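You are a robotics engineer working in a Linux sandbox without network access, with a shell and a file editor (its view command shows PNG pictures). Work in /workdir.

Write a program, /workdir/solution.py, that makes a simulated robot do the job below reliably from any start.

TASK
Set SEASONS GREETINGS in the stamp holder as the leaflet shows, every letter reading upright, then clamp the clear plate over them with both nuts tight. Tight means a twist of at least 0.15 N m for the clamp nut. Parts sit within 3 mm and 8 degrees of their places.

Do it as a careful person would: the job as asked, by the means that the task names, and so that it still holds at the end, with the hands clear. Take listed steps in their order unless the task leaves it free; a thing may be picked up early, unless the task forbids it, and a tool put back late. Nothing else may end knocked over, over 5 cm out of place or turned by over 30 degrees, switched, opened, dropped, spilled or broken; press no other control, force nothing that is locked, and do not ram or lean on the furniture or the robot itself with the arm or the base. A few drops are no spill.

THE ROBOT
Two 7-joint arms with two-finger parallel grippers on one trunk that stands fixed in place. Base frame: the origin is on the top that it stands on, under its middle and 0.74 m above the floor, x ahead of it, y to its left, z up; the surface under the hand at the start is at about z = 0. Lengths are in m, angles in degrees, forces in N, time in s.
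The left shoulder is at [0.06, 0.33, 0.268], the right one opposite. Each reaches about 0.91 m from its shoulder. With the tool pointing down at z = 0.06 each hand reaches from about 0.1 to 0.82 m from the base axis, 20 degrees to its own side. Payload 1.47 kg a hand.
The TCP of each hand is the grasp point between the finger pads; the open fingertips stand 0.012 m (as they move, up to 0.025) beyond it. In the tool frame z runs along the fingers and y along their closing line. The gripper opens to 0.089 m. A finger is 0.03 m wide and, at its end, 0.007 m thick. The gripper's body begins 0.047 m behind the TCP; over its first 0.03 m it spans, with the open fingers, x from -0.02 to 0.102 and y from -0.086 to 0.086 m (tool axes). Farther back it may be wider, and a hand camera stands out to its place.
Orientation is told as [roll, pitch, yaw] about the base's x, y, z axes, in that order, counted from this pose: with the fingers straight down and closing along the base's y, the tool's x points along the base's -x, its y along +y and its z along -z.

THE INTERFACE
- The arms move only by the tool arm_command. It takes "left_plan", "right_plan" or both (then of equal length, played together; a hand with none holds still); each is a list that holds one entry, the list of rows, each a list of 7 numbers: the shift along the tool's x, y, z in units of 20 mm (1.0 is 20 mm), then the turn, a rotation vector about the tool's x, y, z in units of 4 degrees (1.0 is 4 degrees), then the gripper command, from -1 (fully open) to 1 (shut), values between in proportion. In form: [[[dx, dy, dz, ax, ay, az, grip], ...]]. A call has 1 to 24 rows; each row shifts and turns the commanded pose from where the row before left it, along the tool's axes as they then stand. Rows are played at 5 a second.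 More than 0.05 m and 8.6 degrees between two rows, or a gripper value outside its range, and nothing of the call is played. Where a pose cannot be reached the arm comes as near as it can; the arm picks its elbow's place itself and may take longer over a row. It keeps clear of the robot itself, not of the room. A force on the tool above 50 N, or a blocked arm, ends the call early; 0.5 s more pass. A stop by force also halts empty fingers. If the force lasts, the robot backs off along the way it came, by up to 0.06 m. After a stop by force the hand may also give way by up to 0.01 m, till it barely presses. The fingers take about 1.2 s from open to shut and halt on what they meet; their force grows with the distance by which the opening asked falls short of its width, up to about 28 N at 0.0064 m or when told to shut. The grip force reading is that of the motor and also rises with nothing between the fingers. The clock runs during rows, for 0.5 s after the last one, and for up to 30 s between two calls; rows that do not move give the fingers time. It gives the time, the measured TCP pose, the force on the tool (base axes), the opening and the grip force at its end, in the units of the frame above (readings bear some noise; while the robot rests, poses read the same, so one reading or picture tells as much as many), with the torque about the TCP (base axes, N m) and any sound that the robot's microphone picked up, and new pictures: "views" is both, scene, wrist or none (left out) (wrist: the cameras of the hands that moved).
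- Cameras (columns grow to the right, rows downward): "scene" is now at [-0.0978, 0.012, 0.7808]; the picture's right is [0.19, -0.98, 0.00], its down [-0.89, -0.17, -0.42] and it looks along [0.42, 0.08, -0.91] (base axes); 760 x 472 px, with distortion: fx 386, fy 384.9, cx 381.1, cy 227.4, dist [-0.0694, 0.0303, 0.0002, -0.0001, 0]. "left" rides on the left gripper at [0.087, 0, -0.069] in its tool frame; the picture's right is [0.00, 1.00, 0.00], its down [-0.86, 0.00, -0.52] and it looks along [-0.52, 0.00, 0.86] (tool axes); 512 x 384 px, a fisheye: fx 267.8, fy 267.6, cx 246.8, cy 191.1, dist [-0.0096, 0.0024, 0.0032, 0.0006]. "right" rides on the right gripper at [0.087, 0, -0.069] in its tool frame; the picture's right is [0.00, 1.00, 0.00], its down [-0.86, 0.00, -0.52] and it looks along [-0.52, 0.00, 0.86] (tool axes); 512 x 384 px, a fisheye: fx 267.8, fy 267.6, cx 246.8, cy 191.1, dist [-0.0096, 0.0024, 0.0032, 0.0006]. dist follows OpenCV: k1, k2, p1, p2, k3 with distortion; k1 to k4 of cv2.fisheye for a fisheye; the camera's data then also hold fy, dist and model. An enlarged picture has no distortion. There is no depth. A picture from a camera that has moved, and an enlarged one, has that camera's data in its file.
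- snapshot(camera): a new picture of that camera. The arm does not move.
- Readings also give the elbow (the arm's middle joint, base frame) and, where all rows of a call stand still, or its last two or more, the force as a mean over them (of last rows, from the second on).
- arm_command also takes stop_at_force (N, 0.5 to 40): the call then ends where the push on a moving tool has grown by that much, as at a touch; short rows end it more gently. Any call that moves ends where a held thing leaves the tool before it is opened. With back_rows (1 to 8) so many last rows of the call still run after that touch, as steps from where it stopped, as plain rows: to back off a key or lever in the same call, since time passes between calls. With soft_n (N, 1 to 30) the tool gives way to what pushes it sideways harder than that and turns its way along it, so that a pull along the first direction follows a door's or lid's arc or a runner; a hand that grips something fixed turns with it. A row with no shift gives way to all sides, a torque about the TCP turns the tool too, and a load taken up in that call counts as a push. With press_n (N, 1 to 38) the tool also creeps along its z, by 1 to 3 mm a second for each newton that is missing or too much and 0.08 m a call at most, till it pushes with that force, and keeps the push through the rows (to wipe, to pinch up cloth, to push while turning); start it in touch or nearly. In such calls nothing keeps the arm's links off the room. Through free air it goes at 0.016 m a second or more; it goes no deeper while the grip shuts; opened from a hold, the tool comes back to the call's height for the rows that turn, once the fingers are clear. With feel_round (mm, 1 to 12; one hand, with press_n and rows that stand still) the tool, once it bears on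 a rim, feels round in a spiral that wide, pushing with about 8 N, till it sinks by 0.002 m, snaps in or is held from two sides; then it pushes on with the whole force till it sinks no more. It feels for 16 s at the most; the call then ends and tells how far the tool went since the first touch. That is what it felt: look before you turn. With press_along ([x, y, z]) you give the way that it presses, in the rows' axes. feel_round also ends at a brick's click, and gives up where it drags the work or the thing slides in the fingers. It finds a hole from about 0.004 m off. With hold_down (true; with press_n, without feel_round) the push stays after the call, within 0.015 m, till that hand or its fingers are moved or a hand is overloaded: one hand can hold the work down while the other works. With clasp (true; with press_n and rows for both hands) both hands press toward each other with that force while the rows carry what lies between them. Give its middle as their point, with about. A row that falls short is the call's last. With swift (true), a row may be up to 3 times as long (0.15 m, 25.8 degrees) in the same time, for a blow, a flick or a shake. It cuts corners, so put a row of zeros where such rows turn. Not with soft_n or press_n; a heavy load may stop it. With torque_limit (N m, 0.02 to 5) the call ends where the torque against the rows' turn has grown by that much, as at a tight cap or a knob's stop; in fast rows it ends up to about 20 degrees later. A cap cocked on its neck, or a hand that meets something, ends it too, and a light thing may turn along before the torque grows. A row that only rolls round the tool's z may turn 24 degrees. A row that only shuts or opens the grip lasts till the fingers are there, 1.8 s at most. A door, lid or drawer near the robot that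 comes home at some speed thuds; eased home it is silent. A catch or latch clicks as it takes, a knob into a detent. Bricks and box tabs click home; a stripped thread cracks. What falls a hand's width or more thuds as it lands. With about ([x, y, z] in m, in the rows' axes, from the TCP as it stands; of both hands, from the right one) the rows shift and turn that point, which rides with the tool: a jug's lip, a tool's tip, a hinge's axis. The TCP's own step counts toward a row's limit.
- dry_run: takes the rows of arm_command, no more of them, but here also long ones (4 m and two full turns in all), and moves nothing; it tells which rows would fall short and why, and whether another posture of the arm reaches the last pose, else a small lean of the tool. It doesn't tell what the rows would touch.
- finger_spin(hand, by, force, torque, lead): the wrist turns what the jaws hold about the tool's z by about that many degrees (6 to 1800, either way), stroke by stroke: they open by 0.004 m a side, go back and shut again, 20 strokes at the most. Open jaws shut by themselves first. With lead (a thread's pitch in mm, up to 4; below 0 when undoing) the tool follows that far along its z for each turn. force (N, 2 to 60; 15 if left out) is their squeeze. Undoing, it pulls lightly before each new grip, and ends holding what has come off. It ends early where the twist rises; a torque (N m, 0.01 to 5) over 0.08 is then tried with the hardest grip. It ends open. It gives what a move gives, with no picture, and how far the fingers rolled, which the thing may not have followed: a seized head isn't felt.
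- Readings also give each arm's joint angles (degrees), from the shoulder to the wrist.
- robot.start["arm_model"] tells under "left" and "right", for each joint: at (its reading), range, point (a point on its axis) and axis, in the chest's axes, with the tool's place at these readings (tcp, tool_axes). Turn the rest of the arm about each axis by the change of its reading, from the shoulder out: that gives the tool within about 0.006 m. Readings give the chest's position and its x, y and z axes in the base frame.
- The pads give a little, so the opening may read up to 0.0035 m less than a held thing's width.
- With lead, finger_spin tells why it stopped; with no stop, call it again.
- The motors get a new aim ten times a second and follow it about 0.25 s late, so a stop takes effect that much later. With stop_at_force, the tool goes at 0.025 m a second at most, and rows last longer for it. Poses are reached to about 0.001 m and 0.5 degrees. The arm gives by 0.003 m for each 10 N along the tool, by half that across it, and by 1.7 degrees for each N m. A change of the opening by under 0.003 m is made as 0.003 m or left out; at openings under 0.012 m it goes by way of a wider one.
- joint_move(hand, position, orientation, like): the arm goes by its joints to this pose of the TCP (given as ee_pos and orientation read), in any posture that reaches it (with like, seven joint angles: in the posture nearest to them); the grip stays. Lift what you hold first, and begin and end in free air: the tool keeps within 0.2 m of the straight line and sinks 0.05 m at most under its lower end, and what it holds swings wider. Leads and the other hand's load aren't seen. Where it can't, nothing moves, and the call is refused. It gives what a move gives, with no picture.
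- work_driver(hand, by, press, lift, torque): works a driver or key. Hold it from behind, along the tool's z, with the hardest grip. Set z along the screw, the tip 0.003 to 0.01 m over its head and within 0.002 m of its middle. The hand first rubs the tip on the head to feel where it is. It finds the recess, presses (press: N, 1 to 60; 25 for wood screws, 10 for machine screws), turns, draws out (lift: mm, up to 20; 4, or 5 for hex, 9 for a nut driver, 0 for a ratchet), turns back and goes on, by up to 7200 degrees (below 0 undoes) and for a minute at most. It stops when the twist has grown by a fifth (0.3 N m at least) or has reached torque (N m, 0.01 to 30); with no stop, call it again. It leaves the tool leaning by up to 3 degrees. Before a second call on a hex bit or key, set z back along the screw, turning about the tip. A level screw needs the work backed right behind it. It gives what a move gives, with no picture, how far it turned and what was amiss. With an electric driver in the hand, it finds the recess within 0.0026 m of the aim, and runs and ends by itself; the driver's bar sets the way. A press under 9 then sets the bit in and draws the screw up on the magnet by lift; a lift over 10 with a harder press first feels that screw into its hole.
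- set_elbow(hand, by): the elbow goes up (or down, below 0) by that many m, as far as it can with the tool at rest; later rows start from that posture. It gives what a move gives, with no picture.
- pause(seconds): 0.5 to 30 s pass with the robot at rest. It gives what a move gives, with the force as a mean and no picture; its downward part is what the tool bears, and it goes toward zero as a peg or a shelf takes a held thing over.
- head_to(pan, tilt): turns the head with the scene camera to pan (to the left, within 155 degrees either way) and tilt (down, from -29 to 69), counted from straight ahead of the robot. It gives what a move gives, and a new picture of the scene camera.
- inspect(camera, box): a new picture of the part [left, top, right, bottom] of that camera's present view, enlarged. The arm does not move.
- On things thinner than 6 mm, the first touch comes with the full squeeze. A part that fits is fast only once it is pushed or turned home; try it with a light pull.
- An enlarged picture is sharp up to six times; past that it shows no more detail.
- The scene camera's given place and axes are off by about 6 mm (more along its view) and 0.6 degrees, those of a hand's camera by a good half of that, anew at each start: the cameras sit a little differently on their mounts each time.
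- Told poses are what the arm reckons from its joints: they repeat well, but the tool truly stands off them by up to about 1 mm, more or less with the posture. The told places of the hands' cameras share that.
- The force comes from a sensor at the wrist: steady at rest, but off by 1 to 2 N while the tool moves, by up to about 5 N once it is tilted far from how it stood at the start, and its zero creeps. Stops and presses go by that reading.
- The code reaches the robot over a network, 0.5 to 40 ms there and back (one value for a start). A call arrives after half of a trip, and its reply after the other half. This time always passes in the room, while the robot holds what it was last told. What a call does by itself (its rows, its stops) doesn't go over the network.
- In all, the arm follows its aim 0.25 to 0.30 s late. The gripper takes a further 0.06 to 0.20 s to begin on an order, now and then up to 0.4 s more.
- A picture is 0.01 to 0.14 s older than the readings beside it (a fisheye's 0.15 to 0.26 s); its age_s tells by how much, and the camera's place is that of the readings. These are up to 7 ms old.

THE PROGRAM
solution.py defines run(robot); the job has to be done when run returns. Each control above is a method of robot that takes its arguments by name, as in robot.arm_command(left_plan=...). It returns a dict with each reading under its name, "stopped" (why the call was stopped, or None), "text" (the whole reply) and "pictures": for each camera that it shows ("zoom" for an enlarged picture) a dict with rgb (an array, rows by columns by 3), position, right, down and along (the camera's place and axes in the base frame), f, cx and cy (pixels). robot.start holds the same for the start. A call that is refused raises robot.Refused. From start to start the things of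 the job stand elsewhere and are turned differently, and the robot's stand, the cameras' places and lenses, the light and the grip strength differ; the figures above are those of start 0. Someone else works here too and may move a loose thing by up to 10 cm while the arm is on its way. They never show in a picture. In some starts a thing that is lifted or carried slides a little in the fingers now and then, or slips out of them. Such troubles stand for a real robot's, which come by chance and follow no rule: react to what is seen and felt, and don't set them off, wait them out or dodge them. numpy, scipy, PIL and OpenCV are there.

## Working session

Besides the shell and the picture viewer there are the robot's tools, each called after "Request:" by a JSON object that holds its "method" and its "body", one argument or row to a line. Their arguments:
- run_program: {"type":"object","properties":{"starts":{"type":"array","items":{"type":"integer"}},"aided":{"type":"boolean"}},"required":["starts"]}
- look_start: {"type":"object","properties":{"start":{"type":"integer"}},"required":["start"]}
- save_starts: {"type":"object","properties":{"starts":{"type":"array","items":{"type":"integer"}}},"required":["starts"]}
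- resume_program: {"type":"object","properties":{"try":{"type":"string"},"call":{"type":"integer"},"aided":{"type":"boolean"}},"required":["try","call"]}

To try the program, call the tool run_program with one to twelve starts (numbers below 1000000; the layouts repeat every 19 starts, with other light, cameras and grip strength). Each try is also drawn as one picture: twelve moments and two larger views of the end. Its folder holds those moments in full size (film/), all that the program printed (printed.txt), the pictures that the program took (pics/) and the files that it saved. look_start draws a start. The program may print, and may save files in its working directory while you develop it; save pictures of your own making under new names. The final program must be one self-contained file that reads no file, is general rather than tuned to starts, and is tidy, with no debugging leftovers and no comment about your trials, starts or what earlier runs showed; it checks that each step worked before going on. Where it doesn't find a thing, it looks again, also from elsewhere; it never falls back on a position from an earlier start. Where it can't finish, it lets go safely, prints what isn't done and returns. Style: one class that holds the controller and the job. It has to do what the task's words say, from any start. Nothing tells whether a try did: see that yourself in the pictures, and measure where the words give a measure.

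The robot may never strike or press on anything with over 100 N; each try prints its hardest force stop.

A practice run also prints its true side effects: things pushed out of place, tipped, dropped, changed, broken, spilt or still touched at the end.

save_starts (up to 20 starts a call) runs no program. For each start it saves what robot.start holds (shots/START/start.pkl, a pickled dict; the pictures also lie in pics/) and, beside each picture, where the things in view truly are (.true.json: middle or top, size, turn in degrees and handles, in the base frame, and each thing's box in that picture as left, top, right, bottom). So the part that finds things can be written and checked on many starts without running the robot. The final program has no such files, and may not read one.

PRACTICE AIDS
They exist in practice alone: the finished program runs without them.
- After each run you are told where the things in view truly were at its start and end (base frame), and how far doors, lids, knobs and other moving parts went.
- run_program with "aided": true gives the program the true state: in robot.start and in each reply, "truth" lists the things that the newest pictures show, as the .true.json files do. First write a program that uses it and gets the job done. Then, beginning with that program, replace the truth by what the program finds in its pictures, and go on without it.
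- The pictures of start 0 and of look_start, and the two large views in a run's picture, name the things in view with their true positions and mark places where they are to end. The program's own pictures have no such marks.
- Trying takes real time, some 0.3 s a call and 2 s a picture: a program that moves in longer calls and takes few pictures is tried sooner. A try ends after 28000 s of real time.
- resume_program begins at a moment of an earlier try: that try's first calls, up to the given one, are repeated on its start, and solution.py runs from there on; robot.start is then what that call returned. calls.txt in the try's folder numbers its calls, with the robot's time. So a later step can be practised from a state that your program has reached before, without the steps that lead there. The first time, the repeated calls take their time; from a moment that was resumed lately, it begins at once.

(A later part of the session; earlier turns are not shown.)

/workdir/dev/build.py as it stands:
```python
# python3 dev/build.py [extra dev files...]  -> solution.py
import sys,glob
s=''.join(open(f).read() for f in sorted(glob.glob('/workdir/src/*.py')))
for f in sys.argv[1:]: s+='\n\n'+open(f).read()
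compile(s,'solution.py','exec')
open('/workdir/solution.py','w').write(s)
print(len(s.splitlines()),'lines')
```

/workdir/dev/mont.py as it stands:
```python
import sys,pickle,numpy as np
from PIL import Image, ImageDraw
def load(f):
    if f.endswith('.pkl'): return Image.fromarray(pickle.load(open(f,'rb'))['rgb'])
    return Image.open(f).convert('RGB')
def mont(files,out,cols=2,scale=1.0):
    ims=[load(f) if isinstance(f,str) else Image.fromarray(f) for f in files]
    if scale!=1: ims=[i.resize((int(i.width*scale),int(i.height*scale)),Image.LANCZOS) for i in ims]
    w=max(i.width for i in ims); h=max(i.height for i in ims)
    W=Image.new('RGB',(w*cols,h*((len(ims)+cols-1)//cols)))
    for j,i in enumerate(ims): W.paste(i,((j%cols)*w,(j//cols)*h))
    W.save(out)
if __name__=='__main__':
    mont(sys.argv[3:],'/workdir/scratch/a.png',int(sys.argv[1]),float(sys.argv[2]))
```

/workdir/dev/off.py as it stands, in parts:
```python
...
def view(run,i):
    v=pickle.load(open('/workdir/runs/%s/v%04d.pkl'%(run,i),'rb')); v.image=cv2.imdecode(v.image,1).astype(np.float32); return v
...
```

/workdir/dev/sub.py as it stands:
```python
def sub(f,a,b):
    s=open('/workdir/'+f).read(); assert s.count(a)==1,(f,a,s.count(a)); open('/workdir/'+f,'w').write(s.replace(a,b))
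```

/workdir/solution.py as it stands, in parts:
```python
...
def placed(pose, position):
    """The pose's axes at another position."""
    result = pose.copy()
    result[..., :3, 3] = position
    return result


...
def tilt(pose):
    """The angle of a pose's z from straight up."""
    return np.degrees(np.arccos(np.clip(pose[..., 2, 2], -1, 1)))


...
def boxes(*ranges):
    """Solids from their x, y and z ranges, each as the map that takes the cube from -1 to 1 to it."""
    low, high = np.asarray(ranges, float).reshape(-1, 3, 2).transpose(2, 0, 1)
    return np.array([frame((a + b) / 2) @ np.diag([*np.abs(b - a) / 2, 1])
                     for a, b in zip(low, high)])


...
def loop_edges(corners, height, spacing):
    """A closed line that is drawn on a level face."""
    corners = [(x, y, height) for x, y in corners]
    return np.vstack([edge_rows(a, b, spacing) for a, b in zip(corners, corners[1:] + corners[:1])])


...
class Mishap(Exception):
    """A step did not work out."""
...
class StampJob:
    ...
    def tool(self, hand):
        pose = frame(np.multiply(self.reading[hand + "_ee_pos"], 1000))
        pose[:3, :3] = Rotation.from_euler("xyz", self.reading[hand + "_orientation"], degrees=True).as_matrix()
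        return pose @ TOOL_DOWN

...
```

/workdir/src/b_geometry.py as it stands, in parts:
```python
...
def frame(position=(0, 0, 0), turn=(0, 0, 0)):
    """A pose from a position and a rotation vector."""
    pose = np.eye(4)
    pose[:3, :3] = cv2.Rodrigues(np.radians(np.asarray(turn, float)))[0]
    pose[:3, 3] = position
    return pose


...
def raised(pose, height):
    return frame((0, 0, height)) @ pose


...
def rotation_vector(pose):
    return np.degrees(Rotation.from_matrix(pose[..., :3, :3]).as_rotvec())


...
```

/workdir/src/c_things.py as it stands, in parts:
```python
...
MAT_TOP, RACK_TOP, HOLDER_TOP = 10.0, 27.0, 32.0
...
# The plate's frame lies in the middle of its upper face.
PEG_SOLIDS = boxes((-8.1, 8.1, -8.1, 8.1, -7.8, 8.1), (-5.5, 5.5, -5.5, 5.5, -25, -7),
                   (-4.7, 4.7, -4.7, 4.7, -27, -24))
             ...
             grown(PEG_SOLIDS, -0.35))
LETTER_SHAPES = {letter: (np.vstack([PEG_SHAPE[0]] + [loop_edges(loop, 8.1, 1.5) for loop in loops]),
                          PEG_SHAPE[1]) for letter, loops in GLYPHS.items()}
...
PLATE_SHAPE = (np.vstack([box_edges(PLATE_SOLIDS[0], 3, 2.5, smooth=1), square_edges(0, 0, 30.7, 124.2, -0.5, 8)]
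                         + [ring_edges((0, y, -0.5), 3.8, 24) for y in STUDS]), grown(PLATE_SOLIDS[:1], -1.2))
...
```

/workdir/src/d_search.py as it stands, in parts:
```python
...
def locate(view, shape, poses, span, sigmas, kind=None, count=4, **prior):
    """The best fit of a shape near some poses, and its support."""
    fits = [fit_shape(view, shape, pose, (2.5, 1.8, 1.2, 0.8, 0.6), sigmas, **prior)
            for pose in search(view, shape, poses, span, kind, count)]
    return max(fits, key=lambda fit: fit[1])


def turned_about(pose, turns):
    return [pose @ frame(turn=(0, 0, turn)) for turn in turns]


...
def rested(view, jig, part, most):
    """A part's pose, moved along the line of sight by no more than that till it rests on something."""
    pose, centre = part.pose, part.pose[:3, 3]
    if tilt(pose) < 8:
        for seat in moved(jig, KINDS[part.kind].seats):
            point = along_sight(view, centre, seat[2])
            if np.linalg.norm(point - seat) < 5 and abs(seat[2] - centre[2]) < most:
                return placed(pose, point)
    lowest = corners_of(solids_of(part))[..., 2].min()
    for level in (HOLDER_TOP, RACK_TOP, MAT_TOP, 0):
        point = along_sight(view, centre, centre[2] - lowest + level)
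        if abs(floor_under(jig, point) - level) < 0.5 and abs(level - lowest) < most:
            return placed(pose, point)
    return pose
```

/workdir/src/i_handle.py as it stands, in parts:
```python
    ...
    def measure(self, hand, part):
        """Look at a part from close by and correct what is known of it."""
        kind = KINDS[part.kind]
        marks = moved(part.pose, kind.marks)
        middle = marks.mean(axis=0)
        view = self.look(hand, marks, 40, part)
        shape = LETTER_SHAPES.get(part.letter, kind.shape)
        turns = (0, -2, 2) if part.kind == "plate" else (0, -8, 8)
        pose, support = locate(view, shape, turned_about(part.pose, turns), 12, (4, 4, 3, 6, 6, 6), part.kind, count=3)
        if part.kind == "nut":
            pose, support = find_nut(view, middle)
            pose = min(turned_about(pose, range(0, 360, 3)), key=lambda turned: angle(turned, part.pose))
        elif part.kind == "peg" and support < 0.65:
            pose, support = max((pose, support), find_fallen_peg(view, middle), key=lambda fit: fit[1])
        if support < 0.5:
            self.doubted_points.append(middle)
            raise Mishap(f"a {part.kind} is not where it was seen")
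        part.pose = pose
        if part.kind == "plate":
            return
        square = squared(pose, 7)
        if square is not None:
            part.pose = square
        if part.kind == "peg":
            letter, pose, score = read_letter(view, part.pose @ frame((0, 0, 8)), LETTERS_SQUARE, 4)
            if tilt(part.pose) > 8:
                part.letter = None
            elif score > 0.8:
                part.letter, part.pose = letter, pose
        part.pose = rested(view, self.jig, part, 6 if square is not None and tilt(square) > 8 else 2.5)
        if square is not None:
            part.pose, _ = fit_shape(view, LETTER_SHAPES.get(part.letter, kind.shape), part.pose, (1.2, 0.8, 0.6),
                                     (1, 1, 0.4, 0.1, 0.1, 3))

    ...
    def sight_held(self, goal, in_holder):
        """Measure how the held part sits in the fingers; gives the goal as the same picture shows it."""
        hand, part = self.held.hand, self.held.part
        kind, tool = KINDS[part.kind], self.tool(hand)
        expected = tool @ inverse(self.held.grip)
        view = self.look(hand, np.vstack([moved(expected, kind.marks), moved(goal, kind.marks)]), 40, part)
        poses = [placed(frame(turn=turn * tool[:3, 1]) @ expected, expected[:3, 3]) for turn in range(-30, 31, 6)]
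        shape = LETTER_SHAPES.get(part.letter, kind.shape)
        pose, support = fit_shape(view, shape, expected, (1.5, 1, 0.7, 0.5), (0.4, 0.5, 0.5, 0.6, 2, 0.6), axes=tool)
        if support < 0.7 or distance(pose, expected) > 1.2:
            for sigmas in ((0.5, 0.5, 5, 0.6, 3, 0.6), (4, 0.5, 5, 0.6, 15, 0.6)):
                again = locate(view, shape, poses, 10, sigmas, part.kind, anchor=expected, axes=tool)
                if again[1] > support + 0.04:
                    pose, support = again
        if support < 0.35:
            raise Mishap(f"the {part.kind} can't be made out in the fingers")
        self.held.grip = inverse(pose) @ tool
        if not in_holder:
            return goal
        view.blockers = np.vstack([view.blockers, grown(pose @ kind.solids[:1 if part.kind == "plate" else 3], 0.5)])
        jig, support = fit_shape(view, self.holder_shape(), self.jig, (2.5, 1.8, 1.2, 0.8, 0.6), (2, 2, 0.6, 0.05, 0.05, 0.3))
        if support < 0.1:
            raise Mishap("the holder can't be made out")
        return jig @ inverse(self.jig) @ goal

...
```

```bash
cd /workdir; cat dev/tail.py dev/off.py dev/lg.py dev/sv.py dev/x7.py; nproc
```

```text
# ---- development only
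import time as _time, pickle as _pickle, json as _json, os as _os
np.set_printoptions(precision=2, suppress=True, linewidth=200)
_LOG = open('log.txt', 'w'); _N = [0]; _T0 = _time.time(); _JOB = [None]; _VIEWS = {}
def log(*a):
    j = _JOB[0]
    print('%6.1f' % (j.reading['clock'] if j else 0), '%5.0f' % (_time.time() - _T0), 'c%d' % _N[0], *a, file=_LOG, flush=True)
def ps(p): return '%s %s' % (np.round(p[:3, 3], 2), np.round(rotation_vector(p), 1))
def _wrap(name, after=None, before=None):
    f = getattr(StampJob, name, None)
    if f is None: return
    def g(self, *a, **k):
        _JOB[0] = self
        if before: before(self, *a, **k)
        try: r = f(self, *a, **k)
        except Mishap as e:
            if not getattr(e, 'told', 0): log('MISHAP in', name, e); e.told = 1
            raise
        if after: after(self, r, *a, **k)
        return r
    setattr(StampJob, name, g)
def _call(self, r, control, **k):
    _N[0] += 1
    if r.get('stopped'): log('  stopped', control, r['stopped'][:60] if 'as much as was asked' in r['stopped'] else r['stopped'], [self.reading[h + '_ft_force'] for h in HANDS])
    if 'press_n' in k or control not in ('arm_command', 'inspect', 'joint_move', 'head_to', 'pause') or any(w in r['text'] for w in ('thud', 'crack', 'click', 'heard')): log('  text', ' | '.join(l for l in r['text'].split('\n') if not l.startswith(('left_', 'right_', 'chest', 'head pan', 'clock')))[:500])
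    if r.get('truth'): self._truth = r['truth']
_wrap('call', _call)
def _look(self, v, camera, *a, **k):
    v.id = _N[0]
    _pickle.dump(SimpleNamespace(**{**vars(v), 'image': cv2.imencode('.jpg', v.image.astype(np.uint8), [1, 97])[1], 'camera': camera, 'tool': self.tool(camera) if camera in HANDS else None, 'jig': self.jig}), open('v%04d.pkl' % _N[0], 'wb'))
_wrap('look', _look)
def _glide(self, r, hand, target, **k):
    log('  glide', hand, 'err', np.round((self.tool(hand) - target)[:3, 3], 1), np.round(rotation_vector(self.tool(hand) @ inverse(target)), 1), 'z %.1f' % self.tool(hand)[2, 3], 'F', self.reading[hand + '_ft_force'], 'w %.1f' % self.width(hand), '' if r else 'STOP')
_wrap('glide', _glide)
_wrap('travel', lambda self, r, hand, t: log('  travel', hand, np.round(t[:3, 3]), np.round(self.joints(hand))))
def _near(self, pose):
    tr = getattr(self, '_truth', None) or []
    if isinstance(tr, dict): tr = tr.get('things', [])
    c = moved(pose, (0, 0, -9.5))
    t = min(tr, key=lambda t: np.linalg.norm(np.array(t['centre']) * 1e3 - c), default=None)
    return '' if t is None else 'truth %s d%s yaw %s tilt %s' % (t['name'][-1], np.round(c - np.array(t['centre']) * 1e3, 1), t.get('yaw'), t.get('tilt'))
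_wrap('measure', lambda self, r, hand, part: log('measure', part.kind, part.letter, ps(part.pose), 'tilt %.0f' % tilt(part.pose), _near(self, part.pose) if part.kind == 'peg' else ''))
_wrap('sight_held', lambda self, r, goal, *a: log('held', 'shift', ps(inverse(self.held.grip) @ self._g0), 'goal', np.round((r - goal)[:3, 3], 2), _near(self, self.tool(self.held.hand) @ inverse(self.held.grip))), lambda self, *a: setattr(self, '_g0', self.held.grip))
def _plan(self, p, place):
    log('plan', place.letter or place.kind, None if p is None else (p.hand, p.part.letter, np.round(p.part.pose[:3, 3]).tolist(), 'tilt %.0f/%.0f' % (180 - tilt(p.part.pose @ p.grip), 180 - tilt(p.goal @ p.grip)), np.round(inverse(p.grip)[:3, 3], 1).tolist(), 'FINAL' if p.place else ('aside', np.round(p.goal[:3, 3]).tolist(), round(float(tilt(p.goal))))))
_wrap('plan_for', _plan)
_wrap('calibrate_hand', lambda self, r, hand: log('calib', hand, ps(self.mounts[hand]), 'jig', ps(r)))
_wrap('prepare', lambda self, r: log('prepared', ps(self.mounts['scene']), 'leaflet', ps(inverse(self.jig) @ self.leaflet @ inverse(LEAFLET_LEAN))))
_wrap('survey', lambda self, r: log('survey', ' '.join('%s(%.0f,%.0f,%.0f%s)' % (p.letter or p.kind, *p.pose[:3, 3], ' t%.0f' % tilt(p.pose) if tilt(p.pose) > 5 else '') for p in self.parts if not p.fixed)))
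for _n in ('pick', 'put', 'fill', 'reach'): _wrap(_n)
_fit, _locate, _depth = fit_shape, locate, [0]
def _record(name, view, shape, r):
    if not _depth[0] and getattr(view, 'id', None) and view.image.shape[1] < 700:
        log('   ', name, 'v%d' % view.id, 'sup %.2f' % r[1], ps(r[0]))
        pts = seen_edges(shape, r[0], view.pose[:3, 3])[0]; pts = moved(r[0], pts)
        _pickle.dump((view.id, project(view, pts[shows(view, pts)]).astype(np.float32), r[1]), open('fits.pkl', 'ab'))
def fit_shape(view, shape, *a, **k):
    r = _fit(view, shape, *a, **k); _record('fit', view, shape, r); return r
def locate(view, shape, *a, **k):
    _depth[0] += 1
    try: r = _locate(view, shape, *a, **k)
    finally: _depth[0] -= 1
    _record('locate', view, shape, r); return r
_init = StampJob.__init__
def _init2(self, robot):
    if 'arm_model' not in robot.start or len(robot.start.get('pictures') or {}) < 3:
        st = _pickle.load(open('/workdir/shots/0/start.pkl', 'rb'))
        class R:
            start = {**st, **{k: v for k, v in robot.pause(seconds=0.5).items() if k != 'pictures'}}
            def __getattr__(s, n): return getattr(robot, n)
        return _init(self, R())
    _init(self, robot)
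StampJob.__init__ = _init2

def resumed(robot, run):
    import glob, re
    job = StampJob(robot); _JOB[0] = job
    D = glob.glob('/workdir/runs/%s*' % run)[0]
    if _os.path.exists(D + '/prepared.pkl'):
        job.mounts, job.jig, job.leaflet, job.lenses = _pickle.load(open(D + '/prepared.pkl', 'rb'))
    else:
        for f in sorted(glob.glob(D + '/v*.pkl'))[12:]:
            v = _pickle.load(open(f, 'rb')); job.jig = v.jig
            if v.tool is not None: job.mounts[v.camera] = inverse(v.tool @ HAND_CAMERA) @ v.pose
        a = [np.array(t.split(), float) for t in re.findall(r'\[(.*?)\]', [l for l in open(D + '/log.txt') if ' prepared ' in l][0])]
        job.mounts['scene'] = frame(a[0], a[1]); job.leaflet = job.jig @ frame(a[2], a[3]) @ LEAFLET_LEAN
        job.lenses = {**job.lenses, **job.call('head_to', pan=0, tilt=62)['pictures']}
    _pickle.dump((job.mounts, job.jig, job.leaflet, job.lenses), open('prepared.pkl', 'wb')); job.prepared = True
    return job
def assume(job, count):
    for place in PLACES[:count]:
        job.parts.append(new_part(place.kind, job.jig @ place.pose, place.letter)); job.parts[-1].fixed = True
_wrap('prepare', lambda self, r: _pickle.dump((self.mounts, self.jig, self.leaflet, self.lenses), open('prepared.pkl', 'wb')))
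_wrap('spin', lambda self, r, hand, by, **k: log('spin', hand, round(by), k, 'rolled', r, 'tool', ps(self.tool(hand)), 'T', self.reading[hand + '_torque'], 'F', self.reading[hand + '_ft_force']))
_wrap('recover', None, lambda self: log('RECOVER holds', self.holds()))
for _n in ('check_letters', 'tighten', 'work', 'insert'): _wrap(_n)
_wrap('work', lambda self, r: log('DONE'))
_rl = read_letter
def read_letter(view, face, pictures, span):
    r = _rl(view, face, pictures, span)
    if (span == 8 or pictures is LETTERS_SQUARE) and r[2] < 0.9 and tilt(face) < 8: log('    read', r[0], '%.2f' % r[2], np.round((r[1] - face)[:2, 3], 1), round(float(angle(r[1], face))))
    return r
ATTEMPTS = 10
log('begin', _time.strftime('%H:%M:%S'))
# offline planning: load(run, survey number) -> job ; chain(job, part) prints the moves that stand a part up
exec(open('/workdir/solution.py').read().split('# ---- development only')[0])
import pickle,time,glob,re,os,sys
np.set_printoptions(precision=1,suppress=True,linewidth=200)
def view(run,i):
    v=pickle.load(open('/workdir/runs/%s/v%04d.pkl'%(run,i),'rb')); v.image=cv2.imdecode(v.image,1).astype(np.float32); return v
def load(run,k,filled=0):
    class R: start=pickle.load(open('/workdir/shots/0/start.pkl','rb'))
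    job=StampJob(R); job.mounts,job.jig,job.leaflet,job.lenses=pickle.load(open('/workdir/runs/%s/prepared.pkl'%run,'rb'))
    for h in HANDS: job.reading[h+'_joint angles']=solve(job.arms[h],PARKED[h][None])[0][0]
    cache='/tmp/parts_%s_%d_%d.pkl'%(run,k,filled)
    if os.path.exists(cache): job.parts=pickle.load(open(cache,'rb')); return job
    for p in PLACES[:filled]: job.parts.append(new_part(p.kind,job.jig@p.pose,p.letter)); job.parts[-1].fixed=True
    c=int([l for l in open('/workdir/runs/%s/log.txt'%run) if ' survey ' in l][k].split()[2][1:]); vs=[]
    while os.path.exists('/workdir/runs/%s/v%04d.pkl'%(run,c)) and len(vs)<21: vs.insert(0,view(run,c)); c-=1
    vs=vs[-(21 if len(vs)>=21 else 15 if len(vs)>=15 else 9):]
    job.park_both=lambda:None; job.batches_of_views=lambda:[b for b in (vs[:9],vs[9:15],vs[15:]) if b]; job.survey()
    pickle.dump(job.parts,open(cache,'wb')); return job
def nearest(job,x,y): return min(job.parts,key=lambda p:np.hypot(p.pose[0,3]-x,p.pose[1,3]-y))
def chain(job,part):
    out=[]; pose=part.pose
    for k in range(4):
        t=time.time(); p=job.plan_aside(part)
        if p is None: out.append('NONE %.0fs'%(time.time()-t)); break
        out.append('%s w%.0f %.0f/%.0f %s t%.0f %.0fs'%(p.hand[0],p.width,180-tilt(part.pose@p.grip),180-tilt(p.goal@p.grip),p.goal[:2,3].round(),tilt(p.goal),time.time()-t)); part.pose=p.goal; job.lying_spots.append(p.goal)
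        if tilt(p.goal)<31: break
    print(part.kind,part.letter,pose[:3,3],'t%.0f:'%tilt(pose),' -> '.join(out),flush=True); part.pose=pose
# python3 dev/lg.py RUNPREFIX [maxlines] -> digest of executed set-asides, feel_rounds and mishaps
import sys,glob,re
for d in sorted(glob.glob('/workdir/runs/'+sys.argv[1]+'*')):
    L=open(d+'/log.txt').read().split('\n'); out=[]; plan=''; feel=0; slides=[]; tight=0
    for l in L:
        w=l.split()
        if len(w)<4: continue
        if w[3]=='plan': plan=l
        if w[3]=='held':
            m=re.findall(r'-?\d+\.?\d*',l.split('shift')[1]); s=sum(float(x)**2 for x in m[:3])**.5
            if s>2.5: slides.append('%s@%s'%(round(s,1),w[0]))
            if 'aside' in plan:
                m=re.search(r"\('(.)\w+', (\S+), \[(.*?)\], 'tilt (.*?)'.*aside', \[(.*?)\], (\d+)",plan)
                out.append('%s aside %s %s [%s] %s -> [%s] t%s'%(w[0],plan.split()[4],m[1],m[3].replace('.0',''),m[4],m[5].replace('.0',''),m[6])); plan=''
        if w[3]=='MISHAP': out.append(' '.join([w[0],w[2]]+w[3:]))
        if w[3]=='read': out.append(' '.join([w[0],w[2]]+w[3:]))
        if w[3]=='text' and 'fingers rolled' not in l: feel+=1
        if w[3]=='stopped' and 'torque grew' in l: tight+=1
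    print('==',d.split('/')[-1],'DONE' if any(' DONE' in l for l in L) else 'FAIL',' '.join(L[-2].split()[:3]),'texts',feel,'tight',tight,'slides',' '.join(slides[:6]))
    n=int(sys.argv[2]) if len(sys.argv)>2 else 10
    for o in out[:n]: print('  ',o[:130])
    if len(out)>n: print('   ... %d more'%(len(out)-n))
# python3 dev/sv.py RUNDIR cols scale id id ...   -> scratch/a.png with fits drawn (id:  plain picture with 'n' suffix)
import sys,pickle,cv2,numpy as np,glob
sys.path.insert(0,'/workdir/dev')
from mont import mont
d=glob.glob('/workdir/runs/'+sys.argv[1]+'*')[0];fits=[]
try:
    f=open(d+'/fits.pkl','rb')
    while 1: fits.append(pickle.load(f))
except Exception: pass
ims=[];z=float(sys.argv[3])
for a in sys.argv[4:]:
    i=int(a.rstrip('n'));v=pickle.load(open(d+'/v%04d.pkl'%i,'rb'));im=cv2.resize(cv2.imdecode(v.image,1),None,fx=z,fy=z,interpolation=cv2.INTER_AREA if z<1 else cv2.INTER_CUBIC)
    if not a.endswith('n'):
        for k,(j,px,s) in enumerate([f for f in fits if f[0]==i][-2:]):
            for u in px: cv2.circle(im,tuple(int(x) for x in ((u+.5)*z-.5)*16),14,[(0,255,0),(255,0,255)][k],-1,cv2.LINE_AA,4)
    cv2.putText(im,str(i),(3,14),0,.5,(255,255,0),1);ims.append(im)
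mont(ims,'/workdir/scratch/a.png',int(sys.argv[2]))
def run(robot):
    job = resumed(robot, '013'); assume(job, 16)
    job.run()
2
```

```bash
cd /workdir; grep -n -B14 -A3 "plate is not where" runs/031_start26/log.txt | cut -c1-200 | head -70; python3 dev/sv.py 031_start26 2 1 487 514
```

```text
508- 624.7   825 c476     fit v476 sup 0.81 [319.64 -70.06  78.56] [ 0.4 -0.1  0.1]
509- 624.7   825 c476     fit v476 sup 0.26 [339.99   9.44  -0.44] [ 0.  -0.  -0.1]
510- 624.7   825 c476 held shift [ 0.27 -0.33  0.24] [-0.2 -0.8 -0. ] goal [-0.14 -0.72 -0.44] 
511- 626.0   827 c477   glide right err [-0.3 -0.6 -0.2] [ 0.3  0.1 -0.2] z 83.5 F [0.0, 0.4, -0.5] w 15.9 
512- 629.4   831 c478   glide right err [-0.1  0.3  1.8] [-0.1 -0.   0.3] z 61.0 F [-1.2, -1.6, 5.5] w 15.9 
513- 632.4   834 c480   glide right err [ 0.1 -0.5 -2.5] [ 0.  -0.1  0. ] z 102.9 F [0.0, 0.1, -0.6] w 25.9 
514- 632.4   835 c481     locate v481 sup 0.94 [318.82 -70.4   39.43] [0.7 0.2 0.4]
515- 632.4   835 c481     fit v481 sup 0.92 [318.83 -70.68  39.86] [0.  0.  0.2]
516- 632.4   835 c481 measure peg S [318.83 -70.68  39.86] [0.  0.  0.2] tilt 0 
517- 636.1   837 c482   travel right [ 300. -350.  440.] [ -5. -40.   0. 116.  -0. 104.  -5.]
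518- 636.1   838 c483 plan plate ('right', None, [233.0, 10.0, 16.0], 'tilt 1/0', [-15.0, 0.0, 29.0], 'FINAL')
519- 639.8   841 c485   travel right [233.  26.  90.] [ 58.  -0.   6. 142.   0.  38. -26.]
520- 640.8   841 c486   glide right err [-0.2  0.7 -0.1] [-0.1  0.1 -0. ] z 89.8 F [-0.2, 0.2, -0.2] w 28.9 
521- 640.8   842 c487     locate v487 sup 0.43 [229.79   9.08  19.38] [-1.  -0.7  0.1]
522: 640.8   842 c487 MISHAP in measure a plate is not where it was seen
523- 640.8   842 c487 RECOVER holds False
524- 642.3   843 c488   glide right err [-0.2 -0.4  0.4] [ 0.2 -0.  -0. ] z 135.2 F [0.0, 0.2, -0.4] w 28.9 
525- 644.4   844 c489   travel right [ 300. -350.  440.] [ -4. -40.  -0. 115.   0. 104.  -5.]
526- 644.4   864 c510 survey nut(169,-253,11 t23) plate(233,10,16)
527- 644.4   865 c511 plan plate ('right', None, [233.0, 10.0, 16.0], 'tilt 1/0', [-15.0, 0.0, 29.0], 'FINAL')
528- 649.7   867 c512   travel right [233.  25.  90.] [ 57.  -0.   7. 142.   1.  38. -27.]
529- 650.7   868 c513   glide right err [ 0.1 -0.2 -0.2] [-0.  -0.3  0.3] z 89.7 F [0.1, 0.3, -0.3] w 28.9 
530- 650.7   869 c514     locate v514 sup 0.39 [230.38   6.75  19.04] [-0.4 -0.9  0. ]
531: 650.7   869 c514 MISHAP in measure a plate is not where it was seen
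532- 650.7   869 c514 RECOVER holds False
533- 652.2   870 c515   glide right err [-0.1  0.2  0.5] [-0. -0. -0.] z 135.2 F [0.0, 0.2, -0.3] w 28.9 
534- 654.4   872 c516   travel right [ 300. -350.  440.] [ -4. -40.  -0. 115.  -0. 104.  -5.]
```

View /workdir/scratch/a.png

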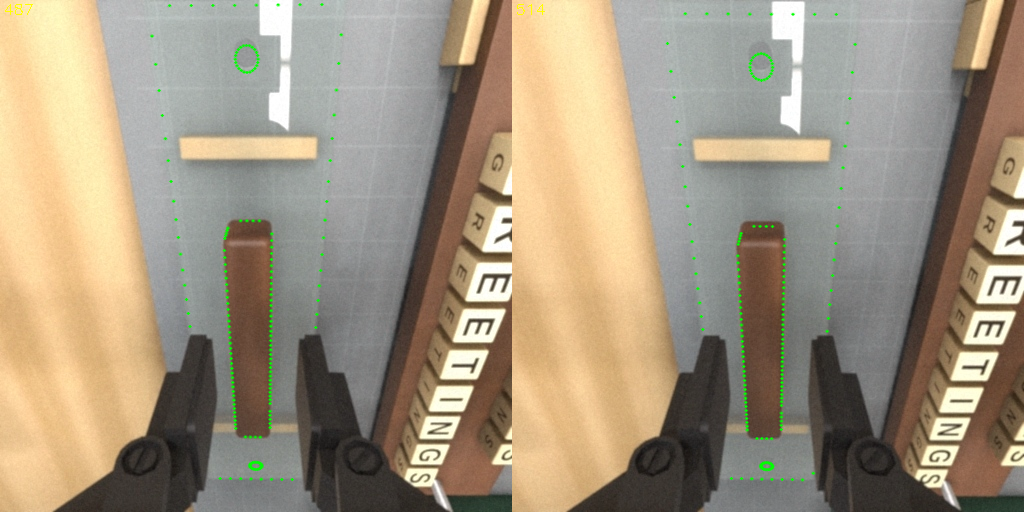

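```bash
cd /workdir; for d in runs/02[5-9]* runs/031*; do [ -f $d/log.txt ] && { grep -o "plate([^)]*)" $d/log.txt | head -1 | tr '\n' ' '; grep -B1 "measure plate" $d/log.txt | grep locate | awk '{printf "%s ", $0}' | sed 's/  */ /g' | cut -c1-200; echo " $d"; }; done
```

```text
 runs/025_start0
plate(147,191,10)  425.9 21 c16 locate v16 sup 0.88 [146.2 187.85 13.59] [-2.4 -2.9 74.3] 440.6 47 c33 locate v33 sup 0.65 [146.22 188.33 11.77] [-0.9 -2.2 74. ] 454.7 69 c50 locate v50 sup 0.88 [146.21 188.49 13.55] [
 runs/026_start0
 runs/027_start0
 runs/028_start0
plate(205,20,8)  runs/029_start18
plate(183,100,7)  runs/029_start2
plate(139,145,10 t5)  runs/029_start5
plate(231,16,16)  runs/029_start7
plate(186,95,6)  runs/031_start21
 runs/031_start25
plate(233,10,16)  681.9 929 c557 locate v557 sup 0.52 [229.85 5.74 18.08] [-0.9 -0.4 0.4] 702.7 985 c571 locate v571 sup 0.71 [339.23 11.06 53.05] [-0.1 -0.8 0.1] 
 runs/031_start26
plate(207,152,8)  runs/031_start27
plate(199,122,10 t5)  463.4 608 c337 locate v337 sup 0.83 [198.9 121.19 11.55] [ 0.6 -7.3 -11.9] 481.0 628 c350 locate v350 sup 0.75 [390.55 110.09 53.88] [ 0.2 -0.9 0. ] 
 runs/031_start29
plate(280,60,18)  482.4 602 c332 locate v332 sup 0.86 [279.71 59.96 21.8 ] [-0.5 -0.6 0.2] 500.0 625 c345 locate v345 sup 0.78 [388.84 60.9 53.13] [-0.3 0.4 -0. ] 
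 runs/031_start32
plate(182,-40,17)  runs/031_start33
plate(190,71,10)  runs/031_start36
```

```bash
cd /workdir; cat > /tmp/p1.py <<'E'
exec(open('/workdir/dev/off.py').read())
for run,i,p0 in (('031_start26',487,frame((233,10,16))),('031_start26',514,frame((233,10,16))),('031_start26',557,frame((233,10,16))),('031_start32',332,frame((280,60,18))),('031_start29',337,frame((199,122,10),(0.6,-5,-12)))):
    v=view(run,i)
    for dz in (-4,0,3,6,9,12):
        p,s=locate(v,PLATE_SHAPE,turned_about(raised(p0,dz),(0,-2,2)),12,(4,4,3,6,6,6),'plate',count=3)
        print(run,i,dz,p[:3,3],rotation_vector(p),'%.2f'%s)
    t=time.time()
    p,s=locate(v,PLATE_SHAPE,[q for dz in (0,-5,5,10) for q in turned_about(raised(p0,dz),(0,-2,2))],12,(4,4,3,6,6,6),'plate',count=4)
    print('   all',p[:3,3],rotation_vector(p),'%.2f'%s,time.time()-t)
E
python3 /tmp/p1.py
```

```text
031_start26 487 -4 [229.2   3.6  15.5] [-1.2 -0.3  0.9] 0.45
031_start26 487 0 [228.6   6.5  17.9] [-0.9  2.6  0.3] 0.42
031_start26 487 3 [229.6  10.5  21. ] [-0.5  0.   0. ] 0.70
031_start26 487 6 [229.6  10.5  21. ] [-0.5  0.1  0. ] 0.71
031_start26 487 9 [229.6  10.5  21.1] [-0.5  0.   0. ] 0.71
031_start26 487 12 [229.8  11.4  21.4] [-0.7  0.2  0. ] 0.48
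   all [229.6  10.5  21.1] [-0.5  0.   0. ] 0.71 0.09274029731750488
031_start26 514 -4 [230.6   3.8  16.8] [-0.6 -2.2 -0.2] 0.38
031_start26 514 0 [230.4   9.2  20.4] [-0.5 -0.4  0. ] 0.54
031_start26 514 3 [230.    9.8  21.1] [-0.4  0.3 -0.1] 0.74
031_start26 514 6 [230.    9.8  21.2] [-0.3  0.3 -0.1] 0.74
031_start26 514 9 [230.    9.8  21.2] [-0.3  0.3 -0.1] 0.74
031_start26 514 12 [230.5  12.1  22.7] [-0.3 -0.2 -0.3] 0.47
   all [230.    9.8  21.1] [-0.3  0.3 -0.1] 0.74 0.09247303009033203
031_start26 557 -4 [230.3   3.9  17.7] [-0.4 -1.7  0.1] 0.46
031_start26 557 0 [230.1   8.1  19.7] [-0.9 -0.8  0.1] 0.48
031_start26 557 3 [229.9   9.7  21.4] [-0.5 -0.1 -0. ] 0.68
031_start26 557 6 [229.9   9.7  21.5] [-0.4 -0.   0. ] 0.69
031_start26 557 9 [230.2   9.8  21.6] [-0.5 -0.3 -0.1] 0.72
031_start26 557 12 [229.9  11.3  21.3] [-1.1  0.   0.1] 0.51
   all [229.9   9.7  21.5] [-0.4  0.   0. ] 0.70 0.14185142517089844
031_start32 332 -4 [278.4  55.3  18.1] [-0.9  2.4  0.5] 0.62
031_start32 332 0 [279.7  60.   21.7] [-0.6 -0.6  0.2] 0.85
031_start32 332 3 [279.8  60.1  22.1] [-0.4 -0.8  0.1] 0.88
031_start32 332 6 [279.8  60.4  22.3] [-0.4 -0.7  0.1] 0.89
031_start32 332 9 [279.3  60.5  22.9] [-0.1  0.8  0.2] 0.86
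031_start32 332 12 [279.4  64.   24.4] [-0.5  0.4  0.2] 0.62
   all [279.3  60.2  22.6] [-0.2  0.8  0.2] 0.85 0.1472933292388916
031_start29 337 -4 [198.7 120.7  10.6] [  0.3  -6.7 -11.9] 0.74
031_start29 337 0 [198.5 121.3  11.7] [  0.8  -6.  -11.8] 0.78
031_start29 337 3 [199.  121.4  11.8] [  0.6  -7.4 -11.9] 0.78
031_start29 337 6 [198.5 121.5  11.9] [  0.9  -6.  -11.8] 0.80
031_start29 337 9 [199.9 126.1  14.3] [  0.2  -7.8 -12.1] 0.46
031_start29 337 12 [199.6 127.2  13.5] [ -0.3  -5.9 -11.8] 0.45
   all [198.5 121.4  11.9] [  0.9  -5.9 -11.8] 0.78 0.09133386611938477
```

```bash
cd /workdir; python3 - <<'E'
exec(open('dev/sub.py').read())
sub('src/c_things.py','boxes((-8.1, 8.1, -8.1, 8.1, -7.8, 8.1),','boxes((-8.04, 8.04, -8.04, 8.04, -7.8, 8.04),')
sub('src/c_things.py','loop_edges(loop, 8.1, 1.5)','loop_edges(loop, 8.04, 1.5)')
sub('src/d_search.py','for level in (HOLDER_TOP, RACK_TOP, MAT_TOP, 0):','for level in (MAT_TOP, 0, RACK_TOP, HOLDER_TOP):')
sub('src/i_handle.py','''        turns = (0, -2, 2) if part.kind == "plate" else (0, -8, 8)
        pose, support = locate(view, shape, turned_about(part.pose, turns), 12, (4, 4, 3, 6, 6, 6), part.kind, count=3)
''','''        lifts, turns = ((0, -4, 4, 8, 12), (0, -2, 2)) if part.kind == "plate" else ((0,), (0, -8, 8))
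        poses = [pose for lift in lifts for pose in turned_about(raised(part.pose, lift), turns)]
        pose, support = locate(view, shape, poses, 12, (4, 4, 3, 6, 6, 6), part.kind)
''')
sub('src/i_handle.py','''        part.pose = rested(view, self.jig, part, 6 if square is not None and tilt(square) > 8 else 2.5)
        if square is not None:
            part.pose, _''','''        if square is not None:
            part.pose = rested(view, self.jig, part, 6 if tilt(square) > 8 else 2.5)
            part.pose, _''')
sub('src/i_handle.py','''        if support < 0.35:
            raise Mishap(f"the {part.kind} can't be made out in the fingers")
''','''        if support < 0.55 and not in_holder:
            poses = [placed(frame(turn=turn * tool[:3, 2]) @ pose, pose[:3, 3]) for pose in poses
                     for turn in range(-20, 21, 10)]
            again = locate(view, shape, poses, 10, (4, 2, 5, 8, 15, 12), part.kind, anchor=expected, axes=tool)
            if again[1] > support + 0.1:
                pose, support = again
        if support < 0.35:
            raise Mishap(f"the {part.kind} can't be made out in the fingers")
''')
E
python3 dev/build.py dev/tail.py; python3 -c "
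import ast;ast.parse(open('solution.py').read())"
```

```text
1817 lines
```

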